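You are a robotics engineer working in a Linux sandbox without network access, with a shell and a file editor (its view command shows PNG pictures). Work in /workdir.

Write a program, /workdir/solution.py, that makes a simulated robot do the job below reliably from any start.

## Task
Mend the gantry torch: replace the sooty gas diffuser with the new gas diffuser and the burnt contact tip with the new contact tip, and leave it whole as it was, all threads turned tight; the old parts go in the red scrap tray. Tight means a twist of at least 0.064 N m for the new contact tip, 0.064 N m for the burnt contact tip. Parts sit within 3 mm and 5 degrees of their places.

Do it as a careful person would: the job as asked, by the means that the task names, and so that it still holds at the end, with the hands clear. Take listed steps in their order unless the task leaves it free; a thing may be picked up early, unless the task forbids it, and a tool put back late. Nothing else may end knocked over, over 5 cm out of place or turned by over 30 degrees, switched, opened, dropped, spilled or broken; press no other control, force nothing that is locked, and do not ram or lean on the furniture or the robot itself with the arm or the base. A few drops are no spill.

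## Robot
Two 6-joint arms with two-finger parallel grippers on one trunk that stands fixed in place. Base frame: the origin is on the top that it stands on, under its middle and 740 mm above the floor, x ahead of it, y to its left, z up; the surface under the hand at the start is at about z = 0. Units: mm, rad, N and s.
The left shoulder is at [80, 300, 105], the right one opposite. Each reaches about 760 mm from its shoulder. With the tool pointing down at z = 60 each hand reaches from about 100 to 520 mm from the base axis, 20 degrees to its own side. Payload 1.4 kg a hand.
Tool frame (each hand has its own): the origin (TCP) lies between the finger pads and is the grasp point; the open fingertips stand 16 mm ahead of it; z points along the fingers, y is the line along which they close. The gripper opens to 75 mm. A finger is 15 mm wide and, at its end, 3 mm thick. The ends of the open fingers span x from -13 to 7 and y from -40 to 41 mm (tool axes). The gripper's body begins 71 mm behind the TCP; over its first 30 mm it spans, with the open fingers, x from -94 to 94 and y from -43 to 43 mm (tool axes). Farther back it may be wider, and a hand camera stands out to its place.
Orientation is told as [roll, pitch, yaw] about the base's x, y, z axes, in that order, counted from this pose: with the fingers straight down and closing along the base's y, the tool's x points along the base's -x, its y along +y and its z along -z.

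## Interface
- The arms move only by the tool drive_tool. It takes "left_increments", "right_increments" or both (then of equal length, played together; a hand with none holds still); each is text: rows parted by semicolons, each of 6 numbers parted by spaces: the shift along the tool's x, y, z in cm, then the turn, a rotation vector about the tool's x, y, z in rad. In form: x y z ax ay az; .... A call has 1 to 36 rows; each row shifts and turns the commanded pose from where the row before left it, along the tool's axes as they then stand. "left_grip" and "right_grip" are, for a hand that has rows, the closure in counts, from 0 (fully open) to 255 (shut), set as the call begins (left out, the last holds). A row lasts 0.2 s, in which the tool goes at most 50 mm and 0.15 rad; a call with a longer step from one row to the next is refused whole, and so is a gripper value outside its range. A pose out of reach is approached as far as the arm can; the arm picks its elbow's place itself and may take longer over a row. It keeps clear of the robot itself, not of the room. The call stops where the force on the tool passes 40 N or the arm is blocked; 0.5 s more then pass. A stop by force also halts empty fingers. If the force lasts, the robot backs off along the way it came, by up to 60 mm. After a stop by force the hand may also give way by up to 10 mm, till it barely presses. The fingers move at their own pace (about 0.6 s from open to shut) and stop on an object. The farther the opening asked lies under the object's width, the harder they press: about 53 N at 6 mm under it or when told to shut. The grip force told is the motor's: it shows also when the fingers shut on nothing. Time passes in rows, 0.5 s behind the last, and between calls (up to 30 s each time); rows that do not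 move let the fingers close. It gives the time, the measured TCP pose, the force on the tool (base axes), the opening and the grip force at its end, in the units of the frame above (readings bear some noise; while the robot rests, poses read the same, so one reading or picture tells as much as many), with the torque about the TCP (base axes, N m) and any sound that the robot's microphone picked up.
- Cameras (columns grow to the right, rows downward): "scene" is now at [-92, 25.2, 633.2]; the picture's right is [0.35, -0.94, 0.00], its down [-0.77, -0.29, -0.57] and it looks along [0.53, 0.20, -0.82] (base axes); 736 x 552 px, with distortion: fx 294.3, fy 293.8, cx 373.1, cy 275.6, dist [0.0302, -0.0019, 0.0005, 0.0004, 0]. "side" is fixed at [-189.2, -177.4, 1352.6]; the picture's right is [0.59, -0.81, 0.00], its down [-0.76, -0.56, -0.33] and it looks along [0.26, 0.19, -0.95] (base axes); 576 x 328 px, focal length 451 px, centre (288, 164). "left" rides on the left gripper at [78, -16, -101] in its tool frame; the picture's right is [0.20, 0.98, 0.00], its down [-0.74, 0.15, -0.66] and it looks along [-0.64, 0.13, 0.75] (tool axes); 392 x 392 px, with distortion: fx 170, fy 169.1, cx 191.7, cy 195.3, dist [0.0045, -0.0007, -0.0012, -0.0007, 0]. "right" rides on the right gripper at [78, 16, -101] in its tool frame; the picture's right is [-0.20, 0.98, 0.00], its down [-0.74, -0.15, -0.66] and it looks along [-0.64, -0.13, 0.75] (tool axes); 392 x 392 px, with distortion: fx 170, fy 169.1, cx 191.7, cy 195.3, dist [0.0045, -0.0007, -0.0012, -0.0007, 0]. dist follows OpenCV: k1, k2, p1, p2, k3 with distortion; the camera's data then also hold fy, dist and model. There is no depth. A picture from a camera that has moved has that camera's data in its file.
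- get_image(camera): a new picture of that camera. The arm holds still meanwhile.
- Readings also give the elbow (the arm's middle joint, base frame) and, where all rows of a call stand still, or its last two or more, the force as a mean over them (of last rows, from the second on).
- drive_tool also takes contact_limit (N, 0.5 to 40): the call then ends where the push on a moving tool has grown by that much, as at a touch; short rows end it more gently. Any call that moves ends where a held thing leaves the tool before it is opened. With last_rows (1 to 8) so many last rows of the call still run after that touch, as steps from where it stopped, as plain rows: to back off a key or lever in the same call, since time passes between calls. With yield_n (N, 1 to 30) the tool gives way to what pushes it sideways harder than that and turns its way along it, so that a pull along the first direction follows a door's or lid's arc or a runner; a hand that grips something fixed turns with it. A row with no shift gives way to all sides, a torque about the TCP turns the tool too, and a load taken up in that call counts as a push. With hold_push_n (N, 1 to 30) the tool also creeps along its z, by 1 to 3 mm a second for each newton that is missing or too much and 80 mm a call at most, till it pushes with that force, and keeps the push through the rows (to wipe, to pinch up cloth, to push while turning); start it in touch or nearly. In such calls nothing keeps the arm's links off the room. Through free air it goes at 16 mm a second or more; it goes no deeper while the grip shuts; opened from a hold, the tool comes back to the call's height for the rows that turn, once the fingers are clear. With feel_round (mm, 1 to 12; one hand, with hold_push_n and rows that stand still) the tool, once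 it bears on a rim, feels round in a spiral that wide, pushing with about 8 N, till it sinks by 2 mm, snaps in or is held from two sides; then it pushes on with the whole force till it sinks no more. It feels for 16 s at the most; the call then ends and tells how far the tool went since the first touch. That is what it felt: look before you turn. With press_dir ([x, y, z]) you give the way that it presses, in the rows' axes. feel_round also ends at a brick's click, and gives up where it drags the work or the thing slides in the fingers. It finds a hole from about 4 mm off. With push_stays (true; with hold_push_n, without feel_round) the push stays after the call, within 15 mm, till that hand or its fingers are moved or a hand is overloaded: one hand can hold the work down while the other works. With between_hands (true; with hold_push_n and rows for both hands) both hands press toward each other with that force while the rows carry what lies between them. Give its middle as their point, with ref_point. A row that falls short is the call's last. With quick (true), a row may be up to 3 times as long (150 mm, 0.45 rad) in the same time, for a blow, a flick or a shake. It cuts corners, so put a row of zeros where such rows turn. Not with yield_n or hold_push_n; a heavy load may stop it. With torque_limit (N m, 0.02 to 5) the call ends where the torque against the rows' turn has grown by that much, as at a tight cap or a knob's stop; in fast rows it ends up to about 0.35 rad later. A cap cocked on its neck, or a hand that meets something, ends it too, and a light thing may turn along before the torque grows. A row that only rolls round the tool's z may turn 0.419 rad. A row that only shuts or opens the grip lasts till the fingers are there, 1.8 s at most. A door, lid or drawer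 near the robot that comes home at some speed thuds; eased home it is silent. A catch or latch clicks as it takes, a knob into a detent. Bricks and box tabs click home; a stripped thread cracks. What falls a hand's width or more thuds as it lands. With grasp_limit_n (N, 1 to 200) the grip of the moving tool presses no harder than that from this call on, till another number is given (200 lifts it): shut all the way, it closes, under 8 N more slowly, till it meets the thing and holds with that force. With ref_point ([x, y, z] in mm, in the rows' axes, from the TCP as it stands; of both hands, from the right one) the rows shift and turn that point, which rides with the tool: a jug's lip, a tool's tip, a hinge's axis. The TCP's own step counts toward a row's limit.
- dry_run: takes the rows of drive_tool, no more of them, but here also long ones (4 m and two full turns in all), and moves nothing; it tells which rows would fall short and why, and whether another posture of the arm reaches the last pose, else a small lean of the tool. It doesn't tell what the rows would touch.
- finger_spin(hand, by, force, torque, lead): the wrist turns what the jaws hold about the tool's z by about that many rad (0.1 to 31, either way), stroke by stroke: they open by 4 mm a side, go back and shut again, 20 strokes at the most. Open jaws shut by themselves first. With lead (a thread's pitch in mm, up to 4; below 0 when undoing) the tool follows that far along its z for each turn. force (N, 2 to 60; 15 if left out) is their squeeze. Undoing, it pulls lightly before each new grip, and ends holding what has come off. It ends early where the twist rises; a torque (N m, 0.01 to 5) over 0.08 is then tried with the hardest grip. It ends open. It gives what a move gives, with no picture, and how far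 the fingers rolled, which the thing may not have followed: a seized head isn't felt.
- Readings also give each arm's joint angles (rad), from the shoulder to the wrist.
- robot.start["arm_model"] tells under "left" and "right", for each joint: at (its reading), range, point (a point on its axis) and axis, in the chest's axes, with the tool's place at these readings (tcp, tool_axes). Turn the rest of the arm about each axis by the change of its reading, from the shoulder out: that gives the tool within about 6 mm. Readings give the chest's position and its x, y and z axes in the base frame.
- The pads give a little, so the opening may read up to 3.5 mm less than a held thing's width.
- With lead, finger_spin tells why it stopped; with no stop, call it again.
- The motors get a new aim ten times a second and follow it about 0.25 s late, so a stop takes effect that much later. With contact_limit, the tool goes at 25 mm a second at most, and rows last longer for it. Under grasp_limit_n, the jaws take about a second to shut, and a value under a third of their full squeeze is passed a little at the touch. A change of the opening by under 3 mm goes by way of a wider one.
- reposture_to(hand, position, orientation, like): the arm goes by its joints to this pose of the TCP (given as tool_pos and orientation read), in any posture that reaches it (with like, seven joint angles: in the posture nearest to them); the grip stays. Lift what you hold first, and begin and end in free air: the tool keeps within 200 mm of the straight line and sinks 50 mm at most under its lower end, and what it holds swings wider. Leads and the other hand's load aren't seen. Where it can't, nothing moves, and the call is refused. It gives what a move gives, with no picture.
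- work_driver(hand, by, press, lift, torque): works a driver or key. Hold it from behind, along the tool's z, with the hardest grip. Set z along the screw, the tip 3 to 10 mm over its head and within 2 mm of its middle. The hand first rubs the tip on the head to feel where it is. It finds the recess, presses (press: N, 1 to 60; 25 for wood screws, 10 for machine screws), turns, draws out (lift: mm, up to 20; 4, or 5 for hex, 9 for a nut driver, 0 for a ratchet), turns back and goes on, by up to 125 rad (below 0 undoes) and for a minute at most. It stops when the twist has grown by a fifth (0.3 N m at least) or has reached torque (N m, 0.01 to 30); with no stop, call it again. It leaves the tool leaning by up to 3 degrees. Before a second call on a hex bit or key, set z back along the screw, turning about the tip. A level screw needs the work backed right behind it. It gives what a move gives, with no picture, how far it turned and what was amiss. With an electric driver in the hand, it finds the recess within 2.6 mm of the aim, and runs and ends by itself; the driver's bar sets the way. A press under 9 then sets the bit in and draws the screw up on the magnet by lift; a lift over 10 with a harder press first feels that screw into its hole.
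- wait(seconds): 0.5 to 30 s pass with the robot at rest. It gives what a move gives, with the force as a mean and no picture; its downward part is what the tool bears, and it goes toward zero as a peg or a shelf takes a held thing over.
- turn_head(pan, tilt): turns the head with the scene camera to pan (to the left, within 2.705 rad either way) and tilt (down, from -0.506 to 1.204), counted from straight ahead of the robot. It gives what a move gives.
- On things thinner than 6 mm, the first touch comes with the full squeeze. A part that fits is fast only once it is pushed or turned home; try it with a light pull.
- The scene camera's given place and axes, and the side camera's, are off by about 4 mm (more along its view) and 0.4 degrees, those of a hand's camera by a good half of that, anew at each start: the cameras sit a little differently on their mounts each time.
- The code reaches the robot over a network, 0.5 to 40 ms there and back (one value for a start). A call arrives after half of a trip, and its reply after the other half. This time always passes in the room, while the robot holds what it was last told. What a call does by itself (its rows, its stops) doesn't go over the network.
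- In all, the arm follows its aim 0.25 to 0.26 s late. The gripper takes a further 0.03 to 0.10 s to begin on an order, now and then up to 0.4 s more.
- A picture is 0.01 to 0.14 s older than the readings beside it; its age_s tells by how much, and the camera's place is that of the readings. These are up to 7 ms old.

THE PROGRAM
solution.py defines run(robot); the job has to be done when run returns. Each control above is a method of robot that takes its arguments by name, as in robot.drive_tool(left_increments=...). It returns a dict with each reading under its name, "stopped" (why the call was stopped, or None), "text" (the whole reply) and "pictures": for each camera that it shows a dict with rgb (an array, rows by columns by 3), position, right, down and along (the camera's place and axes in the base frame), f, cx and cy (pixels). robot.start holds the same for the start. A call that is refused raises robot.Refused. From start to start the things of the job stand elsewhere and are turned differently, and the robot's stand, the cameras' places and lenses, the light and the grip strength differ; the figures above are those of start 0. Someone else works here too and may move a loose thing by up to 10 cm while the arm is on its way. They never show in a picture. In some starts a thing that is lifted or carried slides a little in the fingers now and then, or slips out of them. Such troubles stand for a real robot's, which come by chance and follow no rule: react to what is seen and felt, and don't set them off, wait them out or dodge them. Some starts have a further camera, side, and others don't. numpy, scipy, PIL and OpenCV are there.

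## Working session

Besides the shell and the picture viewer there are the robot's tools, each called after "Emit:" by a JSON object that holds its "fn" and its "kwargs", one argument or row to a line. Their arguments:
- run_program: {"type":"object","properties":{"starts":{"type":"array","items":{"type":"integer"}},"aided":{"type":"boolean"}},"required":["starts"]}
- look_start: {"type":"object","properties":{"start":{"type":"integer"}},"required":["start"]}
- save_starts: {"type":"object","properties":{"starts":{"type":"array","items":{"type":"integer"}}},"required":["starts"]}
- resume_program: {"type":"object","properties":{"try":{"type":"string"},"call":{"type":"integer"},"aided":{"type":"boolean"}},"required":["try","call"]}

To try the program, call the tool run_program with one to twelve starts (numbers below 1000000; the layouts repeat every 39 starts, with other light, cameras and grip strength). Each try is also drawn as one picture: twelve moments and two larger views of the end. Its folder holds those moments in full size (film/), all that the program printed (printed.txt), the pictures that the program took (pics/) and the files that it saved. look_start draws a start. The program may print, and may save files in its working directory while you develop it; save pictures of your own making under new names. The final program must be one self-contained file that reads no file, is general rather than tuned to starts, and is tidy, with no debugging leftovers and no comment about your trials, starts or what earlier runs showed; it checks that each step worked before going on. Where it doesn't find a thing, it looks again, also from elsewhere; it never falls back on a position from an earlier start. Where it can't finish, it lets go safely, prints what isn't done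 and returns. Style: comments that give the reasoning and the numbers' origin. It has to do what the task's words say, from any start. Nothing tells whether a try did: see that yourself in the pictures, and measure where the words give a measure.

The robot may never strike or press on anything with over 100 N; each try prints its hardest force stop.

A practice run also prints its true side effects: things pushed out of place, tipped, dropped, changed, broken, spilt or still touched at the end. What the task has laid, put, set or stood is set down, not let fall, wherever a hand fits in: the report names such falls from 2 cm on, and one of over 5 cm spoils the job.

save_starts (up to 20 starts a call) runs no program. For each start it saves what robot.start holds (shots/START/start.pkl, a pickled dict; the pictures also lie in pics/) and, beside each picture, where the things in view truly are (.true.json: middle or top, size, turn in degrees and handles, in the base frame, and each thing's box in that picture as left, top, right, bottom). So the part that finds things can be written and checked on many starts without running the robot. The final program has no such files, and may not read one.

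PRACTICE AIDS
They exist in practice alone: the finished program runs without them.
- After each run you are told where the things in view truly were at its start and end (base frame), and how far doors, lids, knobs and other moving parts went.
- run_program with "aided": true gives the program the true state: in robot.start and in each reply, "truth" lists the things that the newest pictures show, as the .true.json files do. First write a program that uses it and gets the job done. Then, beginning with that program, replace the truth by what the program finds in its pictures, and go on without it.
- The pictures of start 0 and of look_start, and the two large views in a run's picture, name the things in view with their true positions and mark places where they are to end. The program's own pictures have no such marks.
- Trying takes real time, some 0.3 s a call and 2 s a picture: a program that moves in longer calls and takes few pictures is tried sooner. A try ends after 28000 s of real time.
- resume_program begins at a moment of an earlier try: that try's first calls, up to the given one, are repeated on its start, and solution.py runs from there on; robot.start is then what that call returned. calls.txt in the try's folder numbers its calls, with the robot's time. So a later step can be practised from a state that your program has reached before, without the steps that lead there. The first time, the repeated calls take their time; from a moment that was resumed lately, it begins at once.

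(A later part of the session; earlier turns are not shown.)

```bash
cd /workdir/dev; cat k_geom.py k_vis.py
```

```text
import copy

import cv2
import numpy as np
from scipy.linalg import block_diag
from scipy.ndimage import map_coordinates
from scipy.spatial.transform import Rotation

# ---------------------------------------------------------------------------
# Geometry. Poses are 4x4 matrices, lengths mm, angles rad.
# ---------------------------------------------------------------------------

AHEAD, LEFTWARD, UP = np.eye(3)
FLAT = np.array([1.0, 1.0, 0.0])


def norm(v):
    return np.linalg.norm(v, axis=-1)


def unit(v):
    return v / (norm(v)[..., None] + 1e-12)


def dot(a, b):
    return np.sum(a * b, axis=-1)


def turn(vector):
    """The rotation matrix of a rotation vector."""
    return cv2.Rodrigues(np.asarray(vector, float))[0]


def turn_of(matrix):
    return Rotation.from_matrix(matrix).as_rotvec()


def pose(place=(0, 0, 0), rotation=np.eye(3)):
    result = np.eye(4)
    result[:3, :3], result[:3, 3] = rotation, place
    return result


def inverse(frame):
    return pose(-frame[:3, 3] @ frame[:3, :3], frame[:3, :3].T)


def carry(frame, points):
    """Points given in a frame, as seen from outside it."""
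    return np.asarray(points, float) @ frame[:3, :3].T + frame[:3, 3]


def nudge(step):
    """The pose of a step of six numbers: a shift and a rotation vector."""
    return pose(step[:3], turn(step[3:]))


def step_of(frame):
    return np.r_[frame[:3, 3], turn_of(frame[:3, :3])]


def raised(frame, height):
    return pose(UP * height) @ frame


def spun(frame, centre, angle):
    """A frame turned about the vertical through a point."""
    return pose(centre) @ pose(rotation=turn(UP * angle)) @ pose(-np.asarray(centre)) @ frame


def along(place, axis):
    """The pose of a round part from its foot and its axis."""
    swing = np.cross(UP, axis)
    swing = unit(swing) if norm(swing) > 1e-6 else AHEAD
    return pose(place, turn(swing * np.arccos(np.clip(axis[2], -1, 1))))


def blend(start, end, share):
    step = step_of(inverse(start) @ end)
    return start @ nudge(step * share)


def wrapped(angle, period=2 * np.pi):
    return (angle + period / 2) % period - period / 2


FINGERS_DOWN = np.diag([-1.0, 1.0, -1.0])


def hand_at(place, heading, lean):
    """A tool pose with level jaws whose fingers lean from straight down toward a heading."""
    return pose(place, turn(UP * heading) @ turn(-LEFTWARD * lean) @ FINGERS_DOWN)


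def heading_of(hand):
    return np.arctan2(-hand[0, 1], hand[1, 1])


# ---------------------------------------------------------------------------
# The arms' kinematics; lengths from the robot's arm_model. Joints: base yaw,
# shoulder, elbow, wrist pitch, wrist side swing, roll.
# ---------------------------------------------------------------------------

SIDE = {"left": 1, "right": -1}
UPPER_ARM, FOREARM, FOREARM_BEND = 264.0, np.hypot(245, 60), np.arctan2(60, 245)
WRIST_LINK = 74.0
WRIST_TO_TCP = np.array([-44, 0, -166.3])
LINKS = [(0, 0, 0), (20, 0, 0), (0, 0, UPPER_ARM), (245, 0, 60), (0, 0, -WRIST_LINK), (0, 0, 0)]
JOINT_AXES = [UP, LEFTWARD, LEFTWARD, LEFTWARD, AHEAD, UP]
JOINT_ZERO = np.array([0, 0, np.pi / 2, np.pi / 2, 0, 0])


def forward(angles):
    """Tool pose, and a point and the axis of each joint, from the arm's shoulder."""
    place, rotation, points, axes = np.zeros(3), np.eye(3), [], []
    for link, axis, angle in zip(LINKS, JOINT_AXES, angles - JOINT_ZERO):
        place = place + rotation @ link
        points.append(place)
        axes.append(rotation @ axis)
        rotation = rotation @ turn(axis * angle)
    tool = pose(place + rotation @ WRIST_TO_TCP, rotation @ FINGERS_DOWN)
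    return tool, np.array(points), np.array(axes)


def backward(tool):
    """The elbow-up joint angles of a tool pose; None where it is too far."""
    flange = tool[:3, :3] @ FINGERS_DOWN
    wrist = tool[:3, 3] - flange @ WRIST_TO_TCP
    yaw = np.arctan2(wrist[1], wrist[0])
    local = turn(-UP * yaw) @ flange
    pitch = np.arctan2(local[0, 2], local[2, 2])
    out = np.hypot(wrist[0], wrist[1]) - LINKS[1][0] + WRIST_LINK * np.sin(pitch)
    high = wrist[2] + WRIST_LINK * np.cos(pitch)
    cosine = (out**2 + high**2 - UPPER_ARM**2 - FOREARM**2) / (2 * UPPER_ARM * FOREARM)
    if abs(cosine) > 1:
        return None
    bend = np.arccos(cosine)
    shoulder = np.arctan2(out, high) - np.arctan2(FOREARM * np.sin(bend), UPPER_ARM + FOREARM * cosine)
    elbow = bend + FOREARM_BEND
    return np.array([yaw, shoulder, elbow, pitch + np.pi - shoulder - elbow,
                     -np.arcsin(local[1, 2]), np.arctan2(local[1, 0], local[1, 1])])


def weight_torques(angles):
    """Roughly what the arm's weight puts on each joint (N m). Only its course matters:
    how far it bends each joint is measured."""
    tool, points, axes = forward(angles)
    centres = [(points[1] + points[2]) / 2, (points[2] + points[3]) / 2,
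               (points[3] + points[4]) / 2, points[4], points[4] + 70 * tool[:3, 2]]
    masses = np.array([1.5, 1.0, 0.45, 0.4, 0.7])
    borne = masses * (np.arange(6)[:, None] <= np.arange(1, 6))
    moments = borne @ centres - borne.sum(1)[:, None] * points
    return dot(np.cross(moments, -9.81e-3 * UP), axes)
from k_geom import *

# ---------------------------------------------------------------------------
# Pictures, and fitting a known outline to their edges
# ---------------------------------------------------------------------------


def given_pose(picture):
    """The camera's pose as the robot tells it; its rounded axes are made square again."""
    u, _, v = np.linalg.svd(np.array([picture["right"], picture["down"], picture["along"]], float).T)
    return pose(picture["position"], u @ v)


class View:
    """A picture with its lens and the best known pose of its camera."""

    def __init__(self, picture, frame):
        self.rgb = picture["rgb"].astype(np.float32)
        self.focal = np.array([picture["f"], picture.get("fy", picture["f"])], float)
        self.centre = np.array([picture["cx"], picture["cy"]]) - 0.5  # to pixel middles
        self.dist = np.array(picture.get("dist", np.zeros(5)), float)
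        self.frame = frame

    @property
    def eye(self):
        return self.frame[:3, 3]

    def project(self, points, thing=np.eye(4)):
        """Pixels of points that are given in the frame `thing`."""
        local = carry(inverse(self.frame) @ thing, points)
        depth = np.maximum(local[..., 2], 1.0)
        x, y = np.clip(local[..., 0] / depth, -3, 3), np.clip(local[..., 1] / depth, -3, 3)
        k1, k2, p1, p2, k3 = self.dist
        r2 = x * x + y * y
        gain = 1 + k1 * r2 + k2 * r2**2 + k3 * r2**3
        return self.centre + self.focal * np.stack(
            [x * gain + 2 * p1 * x * y + p2 * (r2 + 2 * x * x),
             y * gain + p1 * (r2 + 2 * y * y) + 2 * p2 * x * y], -1)

    def ray(self, pixels):
        pixels = np.asarray(pixels, float)
        lens = np.array([[self.focal[0], 0, self.centre[0]], [0, self.focal[1], self.centre[1]], [0, 0, 1]])
        flat = cv2.undistortPoints(pixels.reshape(-1, 1, 2), lens, self.dist).reshape(pixels.shape)
        return np.concatenate([flat, np.ones(pixels.shape[:-1] + (1,))], -1) @ self.frame[:3, :3].T

    def on_level(self, pixels, height):
        ray = self.ray(pixels)
        return self.eye + ray * ((height - self.eye[2]) / ray[..., 2])[..., None]

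    def inside(self, pixels, border=3):
        return ((pixels > border) & (pixels < np.array(self.rgb.shape[1::-1]) - 1 - border)).all(-1)

    def colour(self, pixels):
        where = [pixels[..., 1], pixels[..., 0]]
        return np.stack([map_coordinates(self.rgb[..., i], where, order=1, mode="nearest")
                         for i in range(3)], -1)

    def edges(self, outline, thing, reach, weights=None):
        """Searches across an outline, `reach` pixels each way, for the colour step.

        An outline is points, its tangents there and the outward directions. With weights,
        only a rise of that colour mix toward the outside counts. Gives the edges' pixels,
        their normals, their strength and the colours within and without.
        """
        points, tangents, outward = outline
        pixels = self.project(points, thing)
        normals = unit((self.project(points + 0.1 * tangents, thing) - pixels)[:, ::-1] * [1, -1])
        normals *= np.sign(dot(normals, self.project(points + 0.1 * outward, thing) - pixels))[:, None]
        offsets = np.arange(-reach - 1, reach + 1.01, 0.25)
        colours = self.colour(pixels[:, None] + offsets[:, None] * normals[:, None])
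        steps, offsets = colours[:, 8:] - colours[:, :-8], offsets[4:-4]
        steps = norm(steps) if weights is None else steps @ weights
        best = np.argmax(steps * np.exp(-0.5 * (offsets / reach) ** 2), 1)
        strength = steps[np.arange(len(points)), best]
        crest = np.maximum(steps - strength[:, None] / 2, 0) * (abs(offsets - offsets[best, None]) < 1.6)
        shift = crest @ offsets / (crest.sum(1) + 1e-9)
        found = pixels + shift[:, None] * normals
        strength = strength * (self.inside(found) & (abs(shift) < reach - 0.3))
        return found, normals, strength, self.colour(found - 2 * normals), self.colour(found + 2 * normals)


EDGE_NOISE = 0.4  # px; thrice an edge's own scatter, since neighbouring edges err alike


def match(view, find_edges, thing, doubt, reaches, step=np.zeros(6), blur=1e-3):
    """Fits the pose of a thing to the picture's edges, searching ever closer.

    `doubt` is the covariance of a step in the thing's own frame. find_edges(thing, reach)
    gives model points, their edge pixels and normals. All edges may lie some `blur` pixels
    too far out or in, lest a small thing's seeming size be taken for its distance. Returns
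    the step, its covariance and the number of edges that agree with the result.
    """
    prior, state = np.linalg.inv(block_diag(doubt, blur**2)), np.r_[step, 0]
    for reach in reaches:
        points, found, normals = find_edges(thing @ nudge(state[:6]), reach)
        scale = max(EDGE_NOISE, (reach - 2) / 3)
        for _ in range(4):
            frame = thing @ nudge(state[:6])
            pixels = view.project(points, frame)
            misses = dot(pixels - found, normals) + state[6]
            slopes = np.stack([dot(view.project(points + 0.01 * axis, frame) - pixels, normals) / 0.01
                               for axis in np.eye(3)], -1)
            slopes = np.c_[slopes @ turn(state[3:6]).T, np.cross(points, slopes), np.ones(len(points))]
            weighted = slopes.T / (1 + (misses / scale) ** 2) ** 1.5 / scale**2
            information = weighted @ slopes + prior
            state = state - np.linalg.solve(information, weighted @ misses + prior @ state)
    return state[:6], np.linalg.inv(information)[:6, :6], int(np.sum(abs(misses) < 0.7))


def joined(parts):
    return [np.concatenate(column) for column in zip(*parts)]


def chosen(columns, which):
    return [column[which] for column in columns]


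def segment(start, end, count, outward):
    start, end = np.asarray(start, float), np.asarray(end, float)
    points = start + (np.arange(count)[:, None] + 0.5) / count * (end - start)
    return points, np.tile(unit(end - start), (count, 1)), np.tile(outward, (count, 1))


def circle(centre, radius, count=12):
    angles = np.arange(count) * 2 * np.pi / count
    outward = np.c_[np.cos(angles), np.sin(angles), np.zeros(count)]
    return np.asarray(centre) + radius * outward, np.cross(UP, outward), outward


def silhouette(profile, eye, spacing=1.5):
    """The outline of a solid turned about z, from its (height, radius) profile."""
    profile = np.array([(profile[0][0], 0), *profile, (profile[-1][0], 0)], float)
    runs = np.diff(profile, axis=0)
    faces = unit(np.c_[-runs[:, 1], runs[:, 0]])
    bearing, parts = np.arctan2(eye[1], eye[0]), []
    for (z, r), (dz, dr), (nz, nr) in zip(profile, runs, faces):
        cosine = (nr * r + nz * (z - eye[2])) / (nr * np.hypot(*eye[:2]) + 1e-9)
        if dz > 0.4 and abs(cosine) < 1:
            for angle in bearing + np.arccos(cosine), bearing - np.arccos(cosine):
                out = np.array([np.cos(angle), np.sin(angle), 0])
                parts.append(segment(z * UP + r * out, (z + dz) * UP + (r + dr) * out,
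                                     int(np.ceil(dz / spacing)), nr * out + nz * UP))
    for k in range(1, len(profile) - 1):
        if runs[k - 1, 0] * runs[k, 1] < runs[k - 1, 1] * runs[k, 0]:  # a convex rim
            z, r = profile[k]
            points, tangents, out = circle(z * UP, r, max(12, int(2 * np.pi * r / spacing)))
            below, above = [nr * out + nz * UP for nz, nr in faces[k - 1:k + 1]]
            grazed = dot(below, eye - points) * dot(above, eye - points) < 0
            parts.append(chosen((points, tangents, below + above), grazed))
    points, tangents, outward = joined(parts)
    sight = unit(eye - points)
    return points, tangents, unit(outward - sight * dot(outward, sight)[:, None])


def in_turned(profile, points, margin=0.0):
    heights, radii = np.array(profile, float).T
    radius = np.interp(points[..., 2], heights, radii + margin, left=-1, right=-1)
    return np.hypot(points[..., 0], points[..., 1]) < radius


def hidden(points, eye, solid, start=3.0):
    """Whether the lines of sight to points pass through a solid."""
    lengths = norm(eye - points)[:, None]
    runs = np.minimum(np.arange(start, 220, 1.5), np.maximum(lengths - 30, start))
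    return solid(points[:, None] + runs[..., None] * unit(eye - points)[:, None]).any(1)


# ---------------------------------------------------------------------------
# The fingers, as the hand cameras show them (tool frame)
# ---------------------------------------------------------------------------

FULL_OPENING = 75.0
# Corners of a finger's outline: x, distance out from the pad's face, z.
FINGER_OUTLINE = np.array([(-37.3, 0.3, -26), (-21.3, 0.3, -3), (-5.5, 0, 14.8), (5, 0.2, 15.3),
                           (6.1, 2.4, 14.9), (6.1, 4.3, 5), (5.8, 6.2, -5), (6.6, 7.8, -15), (6, 12.9, -25)])
RED_RISE = np.array([1.0, 0, 0])


def in_hand(points, opening, margin=1.5):
    """Whether points lie in the fingers or the gripper's body."""
    x, y, z = np.moveaxis(points, -1, 0)
    out = abs(y) - opening / 2
    back = np.interp(z, [-55, -15, 15], [38, 8, 2.5])
    finger = ((z < 15.3 + margin) & (x < 6.5 + margin) & (x > -6 - 0.85 * (15 - z) - margin)
              & (out > -margin) & (out < back + margin))
    return finger | (z < -50) & (x < 0) & (abs(y) < 75)


def finger_edges(view, tool, reach):
    eye, parts = carry(inverse(tool), view.eye), []
    for side in 1, -1:
        corners = (FINGER_OUTLINE + LEFTWARD * FULL_OPENING / 2) * [1, side, 1]
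        for start, end, count in zip(corners, corners[1:], (8, 8, 4, 2, 5, 5, 5, 5)):
            parts.append(segment(start, end, count, side * unit(np.cross(end - start, start - eye))))
    outline = joined(parts)
    found, normals, strength, _, _ = view.edges(outline, tool, reach, RED_RISE)
    return chosen((outline[0], found, normals), strength > 25)


# ---------------------------------------------------------------------------
# The torch. The world frame has its origin on the table under the torch's
# upright axis; its x and y run along the edges of the blue plate. Sizes are
# measured in the hand cameras' pictures.
# ---------------------------------------------------------------------------

PLATE_CORNERS = np.array([(45, -40), (45, 170), (-45, 170), (-45, -40)], float)
PLATE_TOP = 8.0
WASHERS = ([(x, y, 9.95, 5.57) for x in (36, -36) for y in (-31, 161)]
           + [(x, 102.2, 44.1, 6.1) for x in (16, -16)])


def is_blue(colours):
    return colours[..., 2] > 1.25 * colours[..., 0] + 6


def in_torch(points, top):
    """Whether points lie in the upright stack, the level neck or its clamp."""
    x, y, z = np.moveaxis(points, -1, 0)
    return ((np.hypot(x, y) < 15) & (z > 14) & (z < top)
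            | (np.hypot(x, z - 27) < np.where(y > 122, 17, 13)) & (y > 0) & (y < 165)
            | (abs(x) < 25) & (y > 79) & (y < 125) & (z < 42.5))


def plate_outline(eye):
    parts = []
    for start, end in zip(PLATE_CORNERS, np.roll(PLATE_CORNERS, -1, 0)):
        outward = np.cross(np.r_[unit(end - start), 0], UP)
        # On the near side the blue ends low on the flank, on the far side at the top edge.
        height = 2.0 if (eye[:2] - start) @ outward[:2] > 0 else PLATE_TOP
        inset = 0.01 * (end - start)
        parts.append(segment([*start + inset, height], [*end - inset, height],
                             int(norm(end - start) / 4), outward))
    for *centre, radius in WASHERS:
        points, tangents, outward = circle(centre, radius)
        parts.append((points, tangents, -outward))
    return joined(parts)


def plate_edges(view, torch, reach, solid):
    eye = carry(inverse(torch), view.eye)
    outline = plate_outline(eye)
    found, normals, strength, within, without = view.edges(outline, torch, reach, RED_RISE)
    good = (is_blue(within) & (strength > 20) & (without[:, 0] > 0.8 * without[:, 2])
            & ~hidden(outline[0], eye, solid))
    return chosen((outline[0], found, normals), good)


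def turned_edges(view, thing, reach, profile, solid, lowest=-1.0):
    """Edges along the silhouette of a round part, but for what `solid` (world frame) hides."""
    eye = carry(inverse(thing), view.eye)
    outline = silhouette(profile, eye)
    beside = outline[0] + 0.7 * outline[2]
    seen = ((outline[0][:, 2] > lowest) & ~hidden(beside, eye, lambda p: in_turned(profile, p), 0)
            & ~hidden(carry(thing, beside), view.eye, solid, 0))
    if not seen.any():
        return np.zeros((0, 3)), np.zeros((0, 2)), np.zeros((0, 2))
    outline = chosen(outline, seen)
    found, normals, strength, _, _ = view.edges(outline, thing, reach)
    return chosen((outline[0], found, normals), strength > 18)


def blue_patch(view):
    """The pixels of the largest blue patch that could be the plate, or None.

    The leaflet's drawings of it are smaller, the bench's blue frame is off the table."""
    blue = (view.rgb[..., 2] > 1.4 * view.rgb[..., 0] + 10) & (view.rgb[..., 2] > 45)
    blue = cv2.morphologyEx(blue.astype(np.uint8), cv2.MORPH_OPEN, np.ones((2, 2)))
    count, labels, stats, middles = cv2.connectedComponentsWithStats(blue)
    for label in 1 + np.argsort(-stats[1:, cv2.CC_STAT_AREA])[:8]:
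        place = view.on_level(middles[label], PLATE_TOP)
        if stats[label, cv2.CC_STAT_AREA] > 600 and view.ray(middles[label])[2] < 0 and norm(place - 65 * LEFTWARD) < 200:
            return np.argwhere(labels == label)[:, ::-1].astype(np.int32)
    return None


def rough_torch(view, doubt):
    """Where the torch seems to stand in a view that may be ten degrees off: the plate's
    border is drawn to the convex hull of the blue patch."""
    patch = blue_patch(view)
    if patch is None:
        return None
    hull = copy.copy(view)
    hull.rgb = cv2.fillConvexPoly(np.full_like(view.rgb, 255), cv2.convexHull(patch), (0, 0, 0))
    border = chosen(plate_outline(view.eye), slice(-12 * len(WASHERS)))
    swing = np.cross(unit(np.array([0, 55, PLATE_TOP]) - view.eye), unit(view.ray(patch.mean(0))))
    start = step_of(pose(view.eye) @ pose(rotation=turn(swing)) @ pose(-view.eye))

    def edges(torch, reach):
        found, normals, strength, _, _ = hull.edges(border, torch, reach, RED_RISE)
        return chosen((border[0], found, normals), strength > 50)

    return match(view, edges, np.eye(4), doubt, (40, 25, 15, 8), start)[0]
```

```bash
cd /workdir/dev; cat k_arm.py k_room.py
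```

```text
from k_vis import *

# ---------------------------------------------------------------------------
# An arm: where it truly is, and how to bring it somewhere
# ---------------------------------------------------------------------------

# How far the command must lead each joint before friction lets it move (rad), and the
# share of that lead which only winds up the gear; both from stepping single joints.
FRICTION_LEAD = np.array([12, 21, 19, 19.5, 20, 17]) * 1e-3
WIND_UP = np.array([0.34, 0.08, 0.03, 0.04, 0.12, 0.07])

# The errors that the hand camera measures against the torch: the joints' zeros, their
# bending under the arm's weight, a small rest that changes with the posture, and the
# shift and turn of the arm's foot and of the camera's mount.
ZEROS, BENDING, REST, FOOT, MOUNT = (slice(i, i + 6) for i in range(0, 30, 6))
USUAL_ERRORS = np.r_[np.array([0, 0, 0, 0, 0, 0, 0, 1.5, 0, 9, 18, 0]) * 1e-3, np.zeros(18)]
REST_SPREAD = 0.9e-3
ERROR_SPREAD = np.r_[[0.045] * 6, np.array([0.01, 2, 3, 8, 8, 0.01]) * 1e-3, [REST_SPREAD] * 6,
                     20, 10, 8, 0.015, 0.02, 0.015, [2.5] * 3, [0.004] * 3]


class Trouble(Exception):
    """A step did not go as it should."""


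class Arm:
    def __init__(self, robot, name):
        self.robot, self.name = robot, name
        self.shoulder_in_base = pose((60, 300 * SIDE[name], 105))
        self.shoulder = self.shoulder_in_base  # in the world frame, once the torch is found
        self.errors, self.doubt = USUAL_ERRORS.copy(), np.diag(ERROR_SPREAD**2)
        self.reply = robot.start
        self.command = self.link = backward(self.tool_reading())
        self.mount = (inverse(self.shoulder_in_base @ self.tool_reading())
                      @ given_pose(robot.start["pictures"][name]))
        self.lead, self.rest_lead = FRICTION_LEAD.copy(), np.zeros(6)
        self.in_step = self.sighted = self.calibrated = False
        self.load = self.held = None  # the part in the fingers, and its pose in the tool frame

    # -- readings and the error model

    def tool_reading(self):
        rotation = Rotation.from_euler("xyz", self.reply[self.name + "_orientation"]).as_matrix()
        return inverse(self.shoulder_in_base) @ pose(self.reply[self.name + "_tool_pos"], rotation @ FINGERS_DOWN)

    @property
    def opening(self):
        return self.reply[self.name + "_grip_width"]

    def take(self, reply):
        """Notes a reply's readings. What was known of a joint's rest error fades as it turns."""
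        self.reply = reply
        a = reply[self.name + "_joint angles"]
        side = SIDE[self.name]
        told = np.array([-side * a[0], a[1], a[3], a[4], side * (a[5] - np.pi / 2), side * a[6]])
        motors = (backward(self.tool_reading()) + told) / 2  # two readings with noise of their own
        link = motors - WIND_UP * (self.command - motors)
        kept = np.ones(len(self.errors))
        kept[REST] = 0.85 * np.exp(-abs(link - self.link) / 0.2)
        self.errors *= kept
        self.doubt = self.doubt * np.outer(kept, kept) + np.diag((1 - kept**2) * REST_SPREAD**2)
        self.link = link

    def offsets(self, link):
        return self.errors[ZEROS] + self.errors[REST] + self.errors[BENDING] * weight_torques(link)

    def foot(self):
        return self.shoulder @ nudge(self.errors[FOOT])

    def chain(self, link):
        """The true tool pose, joint points and joint axes at these link angles."""
        tool, points, axes = forward(link + self.offsets(link))
        foot = self.foot()
        return foot @ tool, carry(foot, points), axes @ foot[:3, :3].T

    @property
    def hand(self):
        return self.chain(self.link)[0]

    def camera_on(self, hand):
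        return hand @ self.mount @ nudge(self.errors[MOUNT])

    def angles_for(self, hand):
        true = backward(inverse(self.foot()) @ hand)
        return None if true is None else true - self.offsets(true - self.offsets(true))

    def camera_slopes(self):
        """The camera's step (shift of the world's origin, turn) for each of the errors."""
        hand, points, axes = self.chain(self.link)
        joints = np.c_[np.cross(points, axes), axes].T

        def own_steps(frame):
            rotation = frame[:3, :3]
            return np.block([[rotation, np.cross(frame[:3, 3], rotation.T).T], [np.zeros((3, 3)), rotation]])

        return np.hstack([joints, joints * weight_torques(self.link), joints,
                          own_steps(self.foot()), own_steps(self.camera_on(hand))])

    def learn(self, frame, covariance):
        """Kalman update of the errors from a camera pose that was fitted with their doubt as
        its prior; `covariance` is the doubt that this fit left."""
        slopes = self.camera_slopes()
        before = slopes @ self.doubt @ slopes.T
        gain = self.doubt @ slopes.T @ np.linalg.inv(before)
        for _ in range(3):
            self.errors += gain @ step_of(frame @ inverse(self.camera_on(self.hand)))
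        self.doubt -= gain @ (before - covariance) @ gain.T

    def picture(self):
        picture = self.robot.get_image(camera=self.name)["pictures"][self.name]
        return View(picture, self.camera_on(self.hand))

    def find_fingers(self, view):
        """Measures the camera's mount on the open fingers in its picture."""
        camera = self.mount @ nudge(self.errors[MOUNT])
        frame, view.frame = view.frame, camera
        # The fit moves the fingers in the camera's frame: the mount's step, reversed.
        def edges(moved, reach):
            points, found, normals = finger_edges(view, moved @ inverse(camera), reach)
            return carry(inverse(camera), points), found, normals

        before = self.doubt[MOUNT, MOUNT]
        step, covariance, count = match(view, edges, camera, before, (8, 6, 4, 3, 2.5))
        view.frame = frame
        if count < 50:
            return False
        gain = self.doubt[:, MOUNT] @ np.linalg.inv(before)
        self.errors -= gain @ step
        self.doubt -= gain @ (before - covariance) @ gain.T
        view.frame = self.camera_on(self.hand)
        return True

    # -- moving

    def rows(self, commands):
        """The arguments of drive_tool or dry_run that lead through joint commands."""
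        tools = [forward(angles)[0] for angles in [self.command, *commands]]
        steps = [step_of(inverse(a) @ b) * [0.1, 0.1, 0.1, 1, 1, 1] for a, b in zip(tools, tools[1:])]
        return {self.name + "_increments": "; ".join(" ".join(f"{v:.6f}" for v in s) for s in steps)}

    def allows(self, path):
        """Whether the robot would let the arm through these postures without meeting itself."""
        picks = np.unique(np.linspace(0, len(path) - 1, 36).round().astype(int))
        return "fall short" not in self.robot.dry_run(**self.rows([path[i] for i in picks]))["text"]

    def send(self, commands, closure=None, **options):
        """Plays joint commands as rows of drive_tool."""
        rows, last = [], self.command
        for command in commands:
            step = step_of(inverse(forward(last)[0]) @ forward(command)[0])
            count = int(max(norm(step[:3]) / 40, norm(step[3:]) / 0.13)) + 1  # a row's limits
            rows += [last + (command - last) * (i + 1) / count for i in range(count)]
            last = command
        if closure is not None:
            options[self.name + "_grip"] = int(closure)
        for first in range(0, len(rows), 36):
            reply = self.robot.drive_tool(**self.rows(rows[first:first + 36]), **options)
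            self.command = rows[first:first + 36][-1]
            if reply["stopped"] or "out of reach" in reply["text"]:
                self.lose_step(reply)
                raise Trouble(f"the {self.name} arm stopped: {reply['stopped'] or 'out of reach'}")
            self.take(reply)

    def lose_step(self, reply):
        """After a call that ended early the robot holds about where it is."""
        self.reply = reply
        self.command = backward(self.tool_reading())
        self.take(reply)
        self.in_step = False

    def get_in_step(self):
        """Rows only shift the command; this sets it outright. For free air."""
        tool = self.shoulder_in_base @ forward(self.link)[0]
        self.in_step = True
        try:
            reply = self.robot.reposture_to(
                hand=self.name, position=list(tool[:3, 3]),
                orientation=list(Rotation.from_matrix(tool[:3, :3] @ FINGERS_DOWN).as_euler("xyz")))
        except self.robot.Refused:
            return  # what is left of the difference is learnt as the lead at rest
        self.command = self.link
        self.take(reply)

    def follow(self, path, free=True, **options):
        """Leads the joints along link angles, each by its friction's lead, and then lets the
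        command fall back so that friction holds them. Free moves refine the leads."""
        path = np.array([self.link, *path])
        ways = np.sign(np.diff(path, axis=0)) * (np.ptp(path, axis=0) > 1.5e-3)
        commands = [path[0] + self.rest_lead + 0.8 * ways[0] * self.lead]
        commands += list(path[1:] + self.rest_lead + ways * self.lead)
        commands += [commands[-1]] * 2 + [path[-1] + self.rest_lead]
        self.send(commands, **options)
        if free:
            tail = np.array([np.argmax(np.r_[way[::-1] != way[-1], True]) for way in ways.T])
            travel = abs(path[-1] - path[len(path) - 1 - tail, np.arange(6)])
            short = np.clip(path[-1] - self.link, -0.012, 0.012) * (ways[-1] != 0)
            self.rest_lead += 0.3 * short * np.where(travel > 0.012, 1, 0.5)
            self.lead = np.clip(self.lead + 0.12 * short * ways[-1], 0.7 * FRICTION_LEAD, 1.4 * FRICTION_LEAD)

    def line(self, start, end, stride=25.0):
        """Link angles along the straight line between hand poses, `stride` mm to a row."""
        step = step_of(inverse(start) @ end)
        count = int(max(norm(step[:3]), 250 * norm(step[3:])) / stride) + 1
        return [self.angles_for(start @ nudge(step * (i + 1) / count)) for i in range(count)]

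    def move(self, *hands, stride=25.0, **options):
        stops = [self.hand, *hands]
        path = [angles for a, b in zip(stops, stops[1:]) for angles in self.line(a, b, stride)]
        if any(angles is None for angles in path):
            raise Trouble(f"a place is too far for the {self.name} arm")
        self.follow(path, **options)

    def settle(self, hand, within=0.6, point=(0, 0, 0), height=1.5, tries=8):
        """Brings a point of the tool to where it lies in this hand pose.

        A joint slips by some mrad at random, which is a millimetre or more for the big ones.
        So once the height is right, only the wrist with its short levers trims.
        """
        goal = carry(hand, point)
        for _ in range(tries):
            now, points, axes = self.chain(self.link)
            miss = goal - carry(now, point)
            askew = turn_of(hand[:3, :3] @ now[:3, :3].T)
            coarse = abs(miss[2]) > height or norm(miss[:2]) > 4 or norm(askew[:2]) > 0.03
            if not coarse and norm(miss[:2]) < within:
                break
            if coarse:
                change = self.angles_for(hand) - self.link
                change *= abs(change) > 0.003
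            else:
                levers = np.cross(axes, carry(now, point) - points)[3:, :2].T
                ease = np.diag([1.0, 1.0, 9.0])
                change = np.r_[0, 0, 0, ease @ levers.T @ np.linalg.solve(levers @ ease @ levers.T + 100 * np.eye(2), miss[:2])]
            self.follow([self.link + change])
        return goal - carry(self.hand, point)

    def holds(self, part):
        """The pads give by up to 3.5 mm; across its corners a tip is 1.7 mm wider."""
        return -3.5 < self.opening - part.width < 2.5

    def jaws(self, opening, force=200):
        """Sets the opening; shutting on a thing, the jaws press with `force` at most."""
        closure = np.clip(round(255 * (1 - opening / FULL_OPENING)), 0, 255)
        self.send([self.command] * (3 if force == 200 else 7), closure, grasp_limit_n=force)
        return self.opening
from k_arm import *

# ---------------------------------------------------------------------------
# Room to move: the hand as spheres, everything else as solids
# ---------------------------------------------------------------------------


class Solid:
    """A prism along its frame's z whose section is a rectangle grown by a radius.
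    `berth` is how far the hand would like to stay from it."""

    def __init__(self, frame, low, high, half=(0, 0), radius=0.0, berth=12.0):
        self.frame, self.low, self.high = frame, low, high
        self.half, self.radius, self.berth = np.array(half, float), radius, berth

    def spans(self, place):
        return (abs(carry(inverse(self.frame), place)[:2]) < self.half).all()

    def outline(self):
        """Points on the surface, whose hull is the solid."""
        ring = circle((0, 0, 0), 1, 16)[0] @ turn(UP * 0.01)
        ring = ring * self.radius + np.sign(ring) * [*self.half, 0]
        heights = np.linspace(self.low, self.high, int((self.high - self.low) / 40) + 2)
        return carry(self.frame, (ring + heights[:, None, None] * UP).reshape(-1, 3))


BENCH = Solid(pose(), -50, 0, (2000, 2000), berth=0)
PLATE = Solid(pose((0, 65, 0)), 0, PLATE_TOP, (45, 105), berth=2)
TORCH = [Solid(along((0, 0, 27), LEFTWARD), 0, 80, radius=12.5),  # neck
         Solid(pose((0, 102, 0)), 0, 46, (25, 23)),  # clamp
         Solid(along((0, 0, 27), LEFTWARD), 124, 165, radius=17),  # hose nut
         Solid(pose(), 15, 50, radius=12.5),  # elbow
         Solid(pose(), 50, 65, radius=14),  # collar
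         Solid(pose(), 65, 79, radius=11),  # the nozzle's seat
         Solid(pose(), 79, 101, radius=6.5)]  # the tip's holder


def robot_solids(base):
    """The head's post and the arms' columns, each with its foot. The robot itself refuses
    to bring a hand within some 30 mm of them."""
    return [Solid(base, 0, 30, radius=54, berth=20), Solid(base, 0, 150, radius=34, berth=35),
            Solid(base @ along((0, 0, 130), unit(np.array([-0.55, 0, 1]))), 0, 320, radius=30, berth=35),
            *(Solid(base @ pose((60, y, 0)), 0, 150, radius=52, berth=35) for y in (300, -300)),
            *(Solid(base @ pose((60, y, 0)), 0, 6, (40, 104), berth=4) for y in (300, -300))]


def arm_solids(arm):
    """Upper arm, forearm and hand of an arm at rest."""
    hand, points, _ = arm.chain(arm.link)
    limbs = [Solid(along(a, unit(b - a)), -30, norm(b - a) + 30, radius=48, berth=35)
             for a, b in zip(points[1:3], points[2:4])]
    return limbs + [Solid(hand, -260, 16, (80, 50), 22, berth=35)]


def finger_spheres():
    """One finger, from its outline: x, distance out from the pad's face, z, radius."""
    spheres = []
    for z in 14, 9, 3, -4, -12, -22, -34, -48, -62, -76:
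        radius = np.interp(z, [-62, -45, -25, -15, 15], [32, 25, 13, 8, 2.5]) / 2
        back = np.interp(z, [-62, -26, -3, 15], [-70, -37, -21, -5.5]) + radius
        count = int((6 - radius - back) / max(1.3 * radius, 4)) + 2
        spheres += [(x, radius, z, radius) for x in np.linspace(back, 6 - radius, count)]
    return np.array(spheres)


FINGER = finger_spheres()
BODY = np.array([(x, y, -88, 26) for x in (-76, -46, -16) for y in (-26, 0, 26)]
                + [(-44, 0, -125, 40), (-44, 0, -166, 45), (-56, 0, -205, 58)], float)


def hand_spheres(name, opening):
    """Spheres (x, y, z, radius) round the fingers, the body and the camera on its stalk."""
    finger = FINGER + [0, opening / 2, 0, 0]
    camera = [(82, -16 * SIDE[name], -108, 28), (45, -12 * SIDE[name], -113, 14), (20, -8 * SIDE[name], -117, 14)]
    return np.vstack([finger, finger * [1, -1, 1, 1], BODY, camera])


# The joints' ranges, less what friction makes the command lead; the elbow stays a little bent.
LOWEST = np.array([-2.4, -1.4, 0.55, -1.46, -1.44, -1.99])
HIGHEST = np.array([2.4, 1.9, 2.9, 1.47, 1.44, 1.99])
# Out of the head camera's view of the bench and of the other arm's way, yet inside the
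# bench's edge, where a wall may stand.
PARKED = {name: backward(hand_at(turn(UP * 0.6 * side) @ [195, 0, 110], 0.6 * side, 0.3))
          for name, side in SIDE.items()}


def in_range(link, slack=0.03):
    return link is not None and (link > LOWEST - slack).all() and (link < HIGHEST + slack).all()


def is_parked(arm):
    return abs(arm.link - PARKED[arm.name]).max() < 0.06


class Room:
    """The solids round an arm, for judging its postures and finding ways between them."""

    def __init__(self, arm, solids):
        self.arm = arm
        self.into = np.array([inverse(solid.frame) for solid in solids])
        self.sizes = np.array([[*s.half, s.radius, s.low, s.high] for s in solids]).T[..., None]
        self.berth = np.array([solid.berth for solid in solids])

    def gaps(self, spheres):
        """Each solid's distance from the nearest of some spheres (x, y, z, radius)."""
        x, y, z = np.moveaxis(self.into[:, :3, :3] @ spheres[:, :3].T + self.into[:, :3, 3:], 1, 0)
        half_x, half_y, radius, low, high = self.sizes
        x, y, end = abs(x) - half_x, abs(y) - half_y, np.maximum(low - z, z - high)
        side = np.hypot(np.maximum(x, 0), np.maximum(y, 0)) + np.minimum(np.maximum(x, y), 0) - radius
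        distance = np.hypot(np.maximum(side, 0), np.maximum(end, 0)) + np.minimum(np.maximum(side, end), 0)
        return (distance - spheres[:, 3]).min(1)

    def gaps_at(self, link, spheres):
        """The same for the arm in a posture, with spheres that are given in its tool frame."""
        hand, points, _ = self.arm.chain(link)
        limbs = np.c_[[points[2], (points[2] + points[3]) / 2, points[3]], [55, 45, 45]]
        return self.gaps(np.vstack([np.c_[carry(hand, spheres[:, :3]), spheres[:, 3]], limbs]))

    def cost(self, hand, spheres, margin=0.0):
        """How awkward a hand pose is: near solids, near the wrist's limits or far stretched."""
        link = self.arm.angles_for(hand)
        if not in_range(link, 0):
            return np.inf
        gaps = self.gaps_at(link, spheres) - margin
        if gaps.min() < -0.5:
            return np.inf
        return (np.sum(np.maximum(self.berth - gaps, 0) ** 2 / (self.berth + 1)) + link[4] ** 2
                + 0.5 * link[5] ** 2 + 300 * max(link[3] - 1.32, 0) ** 2 + 8 * max(1.2 - link[2], 0) ** 2)

    def aloft(self, link, radius):
        """A posture with the same swing and roll that has the hand well above the torch."""
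        high = backward(hand_at((radius, 0, 130), 0, 0.45))
        return np.array([link[0], *high[1:5], link[5]])

    def route(self, goal, spheres, margin=0.0):
        """Link angles from the present posture to another: straight if there is room, else
        level with the higher end, else aloft. Nothing is passed nearer than need be."""
        start = self.arm.link
        ends = np.minimum(self.gaps_at(start, spheres), self.gaps_at(goal, spheres))
        wanted = np.minimum(np.maximum(0.6 * self.berth, 18) + 0.6 * margin, ends) - 1
        hands = [self.arm.chain(link)[0] for link in (start, goal)]
        top = max(hand[2, 3] for hand in hands)
        stops = [[]] + [[self.arm.angles_for(raised(hand, top + more - hand[2, 3])) for hand in hands]
                        for more in (0, 25, 60)]
        stops += [vias for radius in (250, 200, 320) for vias in (
            [self.aloft(goal, radius)], [self.aloft(start, radius)],
            [self.aloft(start, radius), self.aloft(goal, radius)])]
        best = -np.inf, None
        for vias in stops:
            if not all(map(in_range, vias)):
                continue
            corners = [start, *vias, goal]
            # Checked every 0.02 rad, some 8 mm of the hand; a row makes three such steps.
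            path = np.vstack([np.linspace(a, b, 3 * int(abs(b - a).max() / 0.06) + 4)[1:]
                              for a, b in zip(corners, corners[1:]) if abs(b - a).max() > 1e-3 or b is goal])
            gaps = np.min([self.gaps_at(link, spheres) for link in path], 0)
            if (gaps >= wanted).all():
                return path[2::3]
            if (gaps >= np.minimum(8, ends - 3)).all():
                best = max(best, ((gaps - wanted).min(), path[2::3]), key=lambda entry: entry[0])
        return best[1]
```

```bash
cd /workdir/dev; cat k_find.py
```

```text
from k_room import *

# ---------------------------------------------------------------------------
# Finding things: by their colour against the bench's wood, then by their outline
# ---------------------------------------------------------------------------

CROSS = cv2.getStructuringElement(cv2.MORPH_CROSS, (3, 3))


def ramp(values, nought, one):
    return np.clip((values - nought) / (one - nought), 0, 1)


def tones(view):
    """Each pixel's redness, coolness and lightness, as logarithms relative to the wood.
    That takes out the light's and the camera's colour cast. The wood's grain stays within
    0.05, 0.1 and 0.3 of zero."""
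    red, green, blue = np.moveaxis(view.rgb, -1, 0)
    wood = np.median(view.rgb[(red > 1.35 * blue) & (red < 1.55 * green) & (red > 60)], 0)
    red, green, blue = np.moveaxis(np.log((view.rgb + 4) / (wood + 4)), -1, 0)
    return red - green, blue - red, (red + green + blue) / 3


# Each ramp is centred on a pixel that is half wood. Copper has a redness of 0.3 to 0.55,
# the tray of 0.9 and more; white and grey have a coolness near 0.45, the plate of 1.4.
def copper(redness, coolness, lightness):
    return ramp(redness, 0.06, 0.2) * ramp(redness, 0.85, 0.7)


def scarlet(redness, coolness, lightness):
    return ramp(redness, 0.2, 0.6)


def grey(redness, coolness, lightness):
    return ramp(coolness, 0.1, 0.26) * ramp(coolness, 1.0, 0.8)


def soot(redness, coolness, lightness):
    """Dark in the red channel, which holds even where the tray tints a part."""
    return ramp(lightness + (redness - coolness) / 3, -0.5, -0.9) * ramp(coolness, 1.0, 0.8)


def painted(view, pieces, corner, shape, fine=1):
    """How much of each pixel in a window the hulls of some point sets (world frame) cover."""
    canvas = np.zeros((shape[0] * fine, shape[1] * fine), np.uint8)
    for points in pieces:
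        points = points[(points - view.eye) @ view.frame[:3, 2] > 15]
        if len(points) > 2:
            pixels = ((view.project(points) - corner + 0.5) * fine - 0.5) * 16
            cv2.fillConvexPoly(canvas, cv2.convexHull(pixels.round().astype(np.int32)), 255, shift=4)
    return cv2.resize(canvas, shape[::-1], interpolation=cv2.INTER_AREA) / 255


def centroid(weights):
    moments = cv2.moments(weights.astype(np.float32))
    return np.array([moments["m10"], moments["m01"]]) / (moments["m00"] + 1e-9)


class Thing:
    """Something that lies loose on the bench. Its frame has the origin at its foot."""

    def __init__(self, name, tone, pieces, postures):
        self.name, self.tone, self.pieces, self.postures = name, tone, pieces, postures
        self.middle = UP * np.vstack(pieces)[:, 2].max() / 2
        self.frame, self.votes, self.mounted = None, 0, False
        self.refuted = []  # places where it seemed to be, but a close look showed nothing
        self.floors = [BENCH]  # what it may rest on, from the highest down
        self.blank = []  # faces of another colour, which count neither for nor against it

    @property
    def centre(self):
        return carry(self.frame, self.middle)

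    def laid(self, posture, view, pixel):
        """The thing in a posture with its middle at a pixel, on the highest floor that is there."""
        middle = carry(posture, self.middle)
        for floor in self.floors:
            place = view.on_level(pixel, middle[2] + floor.high)
            if floor.spans(place):
                break
        return pose(place - middle) @ posture

    def overlap(self, view, posture, blob, shown, corner, rounds):
        """Slides the thing's outline onto a blob; gives its frame and their overlap (0 to 1)."""
        pixel = corner + centroid(blob)
        for _ in range(rounds):
            frame = self.laid(posture, view, pixel)
            whole = painted(view, [carry(frame, piece) for piece in self.pieces], corner, blob.shape, 3)
            counted = 1 - painted(view, [carry(frame, face) for face in self.blank], corner, blob.shape)
            cover, seen = whole * shown * counted, blob * counted
            if cover.sum() <= 0.3 * whole.sum():
                return frame, 0.0
            pixel = pixel + centroid(seen) - centroid(cover)
        overlap = np.minimum(cover, seen).sum() / np.maximum(cover, seen).sum()
        return self.laid(posture, view, pixel), overlap * (0.8 + 0.2 * (whole * shown).sum() / whole.sum())

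    def find(self, view, shown, possible):
        """Looks for the thing among the `shown` pixels, at places for which possible(place) holds.

        In one view a standing part can look like a lying one; so the overlaps of all
        postures add up over the views in which the thing has stayed in its place."""
        shades = tones(view)
        likeness = cv2.morphologyEx(self.tone(*shades).astype(np.float32), cv2.MORPH_OPEN, CROSS) * shown
        count, labels, stats, middles = cv2.connectedComponentsWithStats((likeness > 0.5).astype(np.uint8))
        best = 0.62, None, None  # a round blob overlaps a tip's outline by about a half
        for label in 1 + np.flatnonzero(stats[1:, cv2.CC_STAT_AREA] > 20):
            frame = self.laid(self.postures[0], view, middles[label])
            place = carry(frame, self.middle)
            if view.ray(middles[label])[2] > -0.2 or not possible(place):
                continue
            x, y, width, height, area = stats[label]
            border = max(width, height) // 2 + 4
            corner = np.maximum([x - border, y - border], 0)
            window = np.s_[corner[1]:y + height + border, corner[0]:x + width + border]
            blob = likeness[window] * cv2.dilate((labels[window] == label).astype(np.uint8), np.ones((3, 3)))
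            size = painted(view, [carry(frame, piece) for piece in self.pieces], corner, blob.shape).sum()
            if not 0.25 * size < area < 3.5 * size:
                continue
            votes = np.array([self.overlap(view, p, blob, shown[window], corner, 2)[1] for p in self.postures])
            stayed = self.frame is not None and norm((place - self.centre)[:2]) < 30
            votes = votes + 0.5 * stayed * self.votes
            frame, overlap = self.overlap(view, self.postures[votes.argmax()], blob, shown[window], corner, 5)
            overlap += 0.08 * stayed - 0.3 * any(norm((place - wrong)[:2]) < 20 for wrong in self.refuted)
            best = max(best, (overlap, frame, votes), key=lambda entry: entry[0])
        if best[1] is not None:
            self.fit, self.frame, self.votes = best
        return best[1] is not None


class Box(Thing):
    def __init__(self, name, tone, half, height):
        self.half, self.height = np.array(half, float), height
        super().__init__(name, tone, [Solid(pose(), 0, height, half).outline()],
                         [spun(pose(), np.zeros(3), a) for a in np.radians(np.arange(0, 180, 4))])

    def overlap(self, view, posture, blob, shown, corner, rounds):
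        """Labels and holes leave gaps in a box's blob; its hull has none."""
        hull = cv2.convexHull(np.argwhere(blob > 0.5)[:, ::-1].astype(np.int32))
        filled = cv2.fillConvexPoly(blob.copy(), hull, 1.0) * shown
        return super().overlap(view, posture, filled, shown, corner, rounds)

    def solids(self):
        return [Solid(self.frame, 0, self.height, self.half, 1.0)]


class Tray(Box):
    FLOOR = 4.0

    def solids(self):
        """Four walls of 3 mm."""
        return [Solid(self.frame @ pose(np.r_[(self.half - 1.5) * way, 0]), 0, self.height,
                      self.half * (1 - abs(way)), 2.5)
                for way in np.array([(1, 0), (-1, 0), (0, 1), (0, -1)])]

    @property
    def floor(self):
        return Solid(self.frame, 0, self.FLOOR, self.half)


class Part(Thing):
    """A round part of the torch: its (height, radius) profile, the height of its foot when
    it is home, the height on it and the width where the fingers hold it, and how far above
    home it rests before it is screwed or pressed on."""

    def __init__(self, name, tone, profile, seat, grip, width, play):
        self.profile, self.seat, self.grip, self.width, self.play = profile, seat, grip, width, play
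        self.length, self.radius = np.max(profile, 0)
        rings = [circle(z * UP, r)[0] for z, r in profile]
        lying = pose((0, 0, width / 2), turn(LEFTWARD * np.pi / 2))
        super().__init__(name, tone, [np.vstack(pair) for pair in zip(rings, rings[1:]) if np.ptp(np.vstack(pair)[:, 2])],
                         [pose()] + [spun(lying, np.zeros(3), a) for a in np.radians(np.arange(0, 360, 10))])

    @property
    def home(self):
        return pose(self.seat * UP)

    @property
    def standing(self):
        return self.frame[2, 2] > 0.7

    def solids(self):
        return [Solid(self.frame, 0, self.length, radius=self.radius)]

    def fit_outline(self, view, arm, frame, spread):
        """Fits the outline, but for what the hand hides. `spread` is the doubt of a step about
        the gripped point. Gives the new frame and the number of edges that agree."""
        into_hand, centre = inverse(arm.hand), pose(self.grip * UP)

        def edges(moved, reach):
            points, found, normals = turned_edges(view, moved @ inverse(centre), reach, self.profile,
                                                  lambda p: in_hand(carry(into_hand, p), arm.opening, 0.3))
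            return points - self.grip * UP, found, normals

        step, _, agreeing = match(view, edges, frame @ centre, np.diag(np.r_[spread, 1e-4] ** 2), (8, 6, 4, 3, 2.5), blur=0.7)
        return frame @ centre @ nudge(step) @ inverse(centre), agreeing

    def spheres(self, frame):
        """Spheres along the part and round its rim; a little slim, as it may begin in touch."""
        radius = self.width / 2 - 1
        core = [(0, 0, z, radius) for z in np.linspace(radius + 1, self.length - radius, int(self.length / radius))]
        rim = np.c_[circle(2 * UP, self.profile[0][1] - 2)[0], np.ones(12)]
        spheres = np.vstack([core, rim])
        return np.c_[carry(frame, spheres[:, :3]), spheres[:, 3]]


class WhiteRing(Part):
    """The new diffuser. Its outline is much the same standing or lying and its wall takes on
    the wood's tint, but standing it shows a white rim round a dark bore of 14 mm."""

    def overlap(self, view, posture, blob, shown, corner, rounds):
        frame, overlap = super().overlap(view, posture, blob, shown, corner, rounds)
        if posture[2, 2] < 0.5:
            lit = view.colour(view.project([carry(frame, self.middle) + 8 * UP])).mean() > view.rgb[::4, ::4].mean()
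            return frame, 0.8 * overlap * lit
        shifts = np.mgrid[-7:7.1:0.5, -7:7.1:0.5, :1].reshape(3, -1, 1).transpose(1, 2, 0)
        bore, rim, beyond = [
            np.log(view.colour(view.project(circle(self.length * UP, r, 16)[0] + shifts, frame)).mean(-1) + 4)
            for r in (5.2, 8.5, 11.8)]
        best = np.argmax((2 * rim - bore - beyond).mean(1))
        contrast = np.percentile(rim[best] - np.maximum(bore[best], beyond[best]), 30)
        return frame @ pose(shifts[best, 0]), 0.95 * ramp(contrast, -0.1, 0.25) * (overlap > 0.4)


TIP = [(0, 3), (7, 3), (7, 6), (28, 6), (28, 5.2), (45, 3)]  # thread, hexagon, cone
DIFFUSER = [(0, 10), (20, 10)]
NOZZLE = [(0, 13.75), (57, 13.75), (76, 10.5)]


def find_torch(view):
    """The torch's frame in the frame of a view from the head, or None.

    The plate is the blue patch of its size; the fit of its edges, washers and nozzle tells
    which end is which."""
    blue = cv2.morphologyEx(is_blue(view.rgb).astype(np.uint8), cv2.MORPH_CLOSE, np.ones((5, 5)))
    count, labels, stats, _ = cv2.connectedComponentsWithStats(blue)
    doubt = np.diag(np.array([15, 15, 4, 0.007, 0.007, 0.06]) ** 2)  # the camera's errors, as told
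    best = 70, None
    for label in 1 + np.flatnonzero(stats[1:, cv2.CC_STAT_AREA] > 500):
        pixels = np.argwhere(labels == label)[:, ::-1]
        middle, sides, degrees = cv2.minAreaRect(view.on_level(pixels, PLATE_TOP)[:, :2].astype(np.float32))
        if abs(max(sides) - 215) > 30 or abs(min(sides) - 100) > 30:
            continue
        for angle in np.radians(degrees + 90 * (sides[0] > sides[1]) + np.array([0, 180])):
            torch = pose((*middle, 0), turn(UP * angle)) @ pose(-65 * LEFTWARD)

            def edges(frame, reach):
                return joined([plate_edges(view, frame, reach, lambda p: in_torch(p, 141)),
                               turned_edges(view, frame, reach, [(z + 65, r) for z, r in NOZZLE],
                                            lambda p: p[..., 2] < 0)])

            step, _, agreeing = match(view, edges, torch, doubt, (5, 4, 3, 2.5))
            best = max(best, (agreeing, torch @ nudge(step)), key=lambda entry: entry[0])
    return best[1]


LEAFLET_WIDTH, LEAFLET_HEIGHT, LEAFLET_LEAN, LEAFLET_LIP = 420, 282, 0.35, 4.5


def find_leaflet(view, possible):
    """The standing leaflet as a solid, from the straight line where its paper meets the wood."""
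    redness, coolness, lightness = tones(view)
    paper = (coolness > 0.2) & (lightness > 0.1)
    wood = (abs(redness) < 0.1) & (abs(coolness) < 0.15)
    rows, columns = np.nonzero(paper[:-4] & ~paper[1:-3] & wood[4:])
    points = view.on_level(np.c_[columns, rows + 0.5], 0)
    points = points[[possible(point) for point in points]]
    best = 60, None, None  # its lower edge is some 150 pixels long, the rack's 40
    for angle in np.radians(np.arange(-60, 60, 0.5)):
        depths = points @ turn(UP * angle)[:, 0]
        on_line = abs(depths - depths[:, None]) < 3
        row = on_line[on_line.sum(1).argmax()]
        best = max(best, (row.sum(), angle, points[row]), key=lambda entry: entry[0])
    if best[1] is None:
        return []
    rotation = turn(UP * best[1])
    depths, across, _ = (best[2] @ rotation).T
    across = across[abs(across - np.median(across)) < 0.65 * LEAFLET_WIDTH]
    frame = pose(rotation @ [depths.mean() - LEAFLET_LIP, (across.min() + across.max()) / 2, 0],
                 rotation @ turn(LEFTWARD * LEAFLET_LEAN))
    half_width = LEAFLET_WIDTH - min(np.ptp(across), LEAFLET_WIDTH) / 2  # allows for a hidden end
    return [Solid(frame @ pose(80 * AHEAD), -10, LEAFLET_HEIGHT + 6, (80, half_width), 6)]
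```

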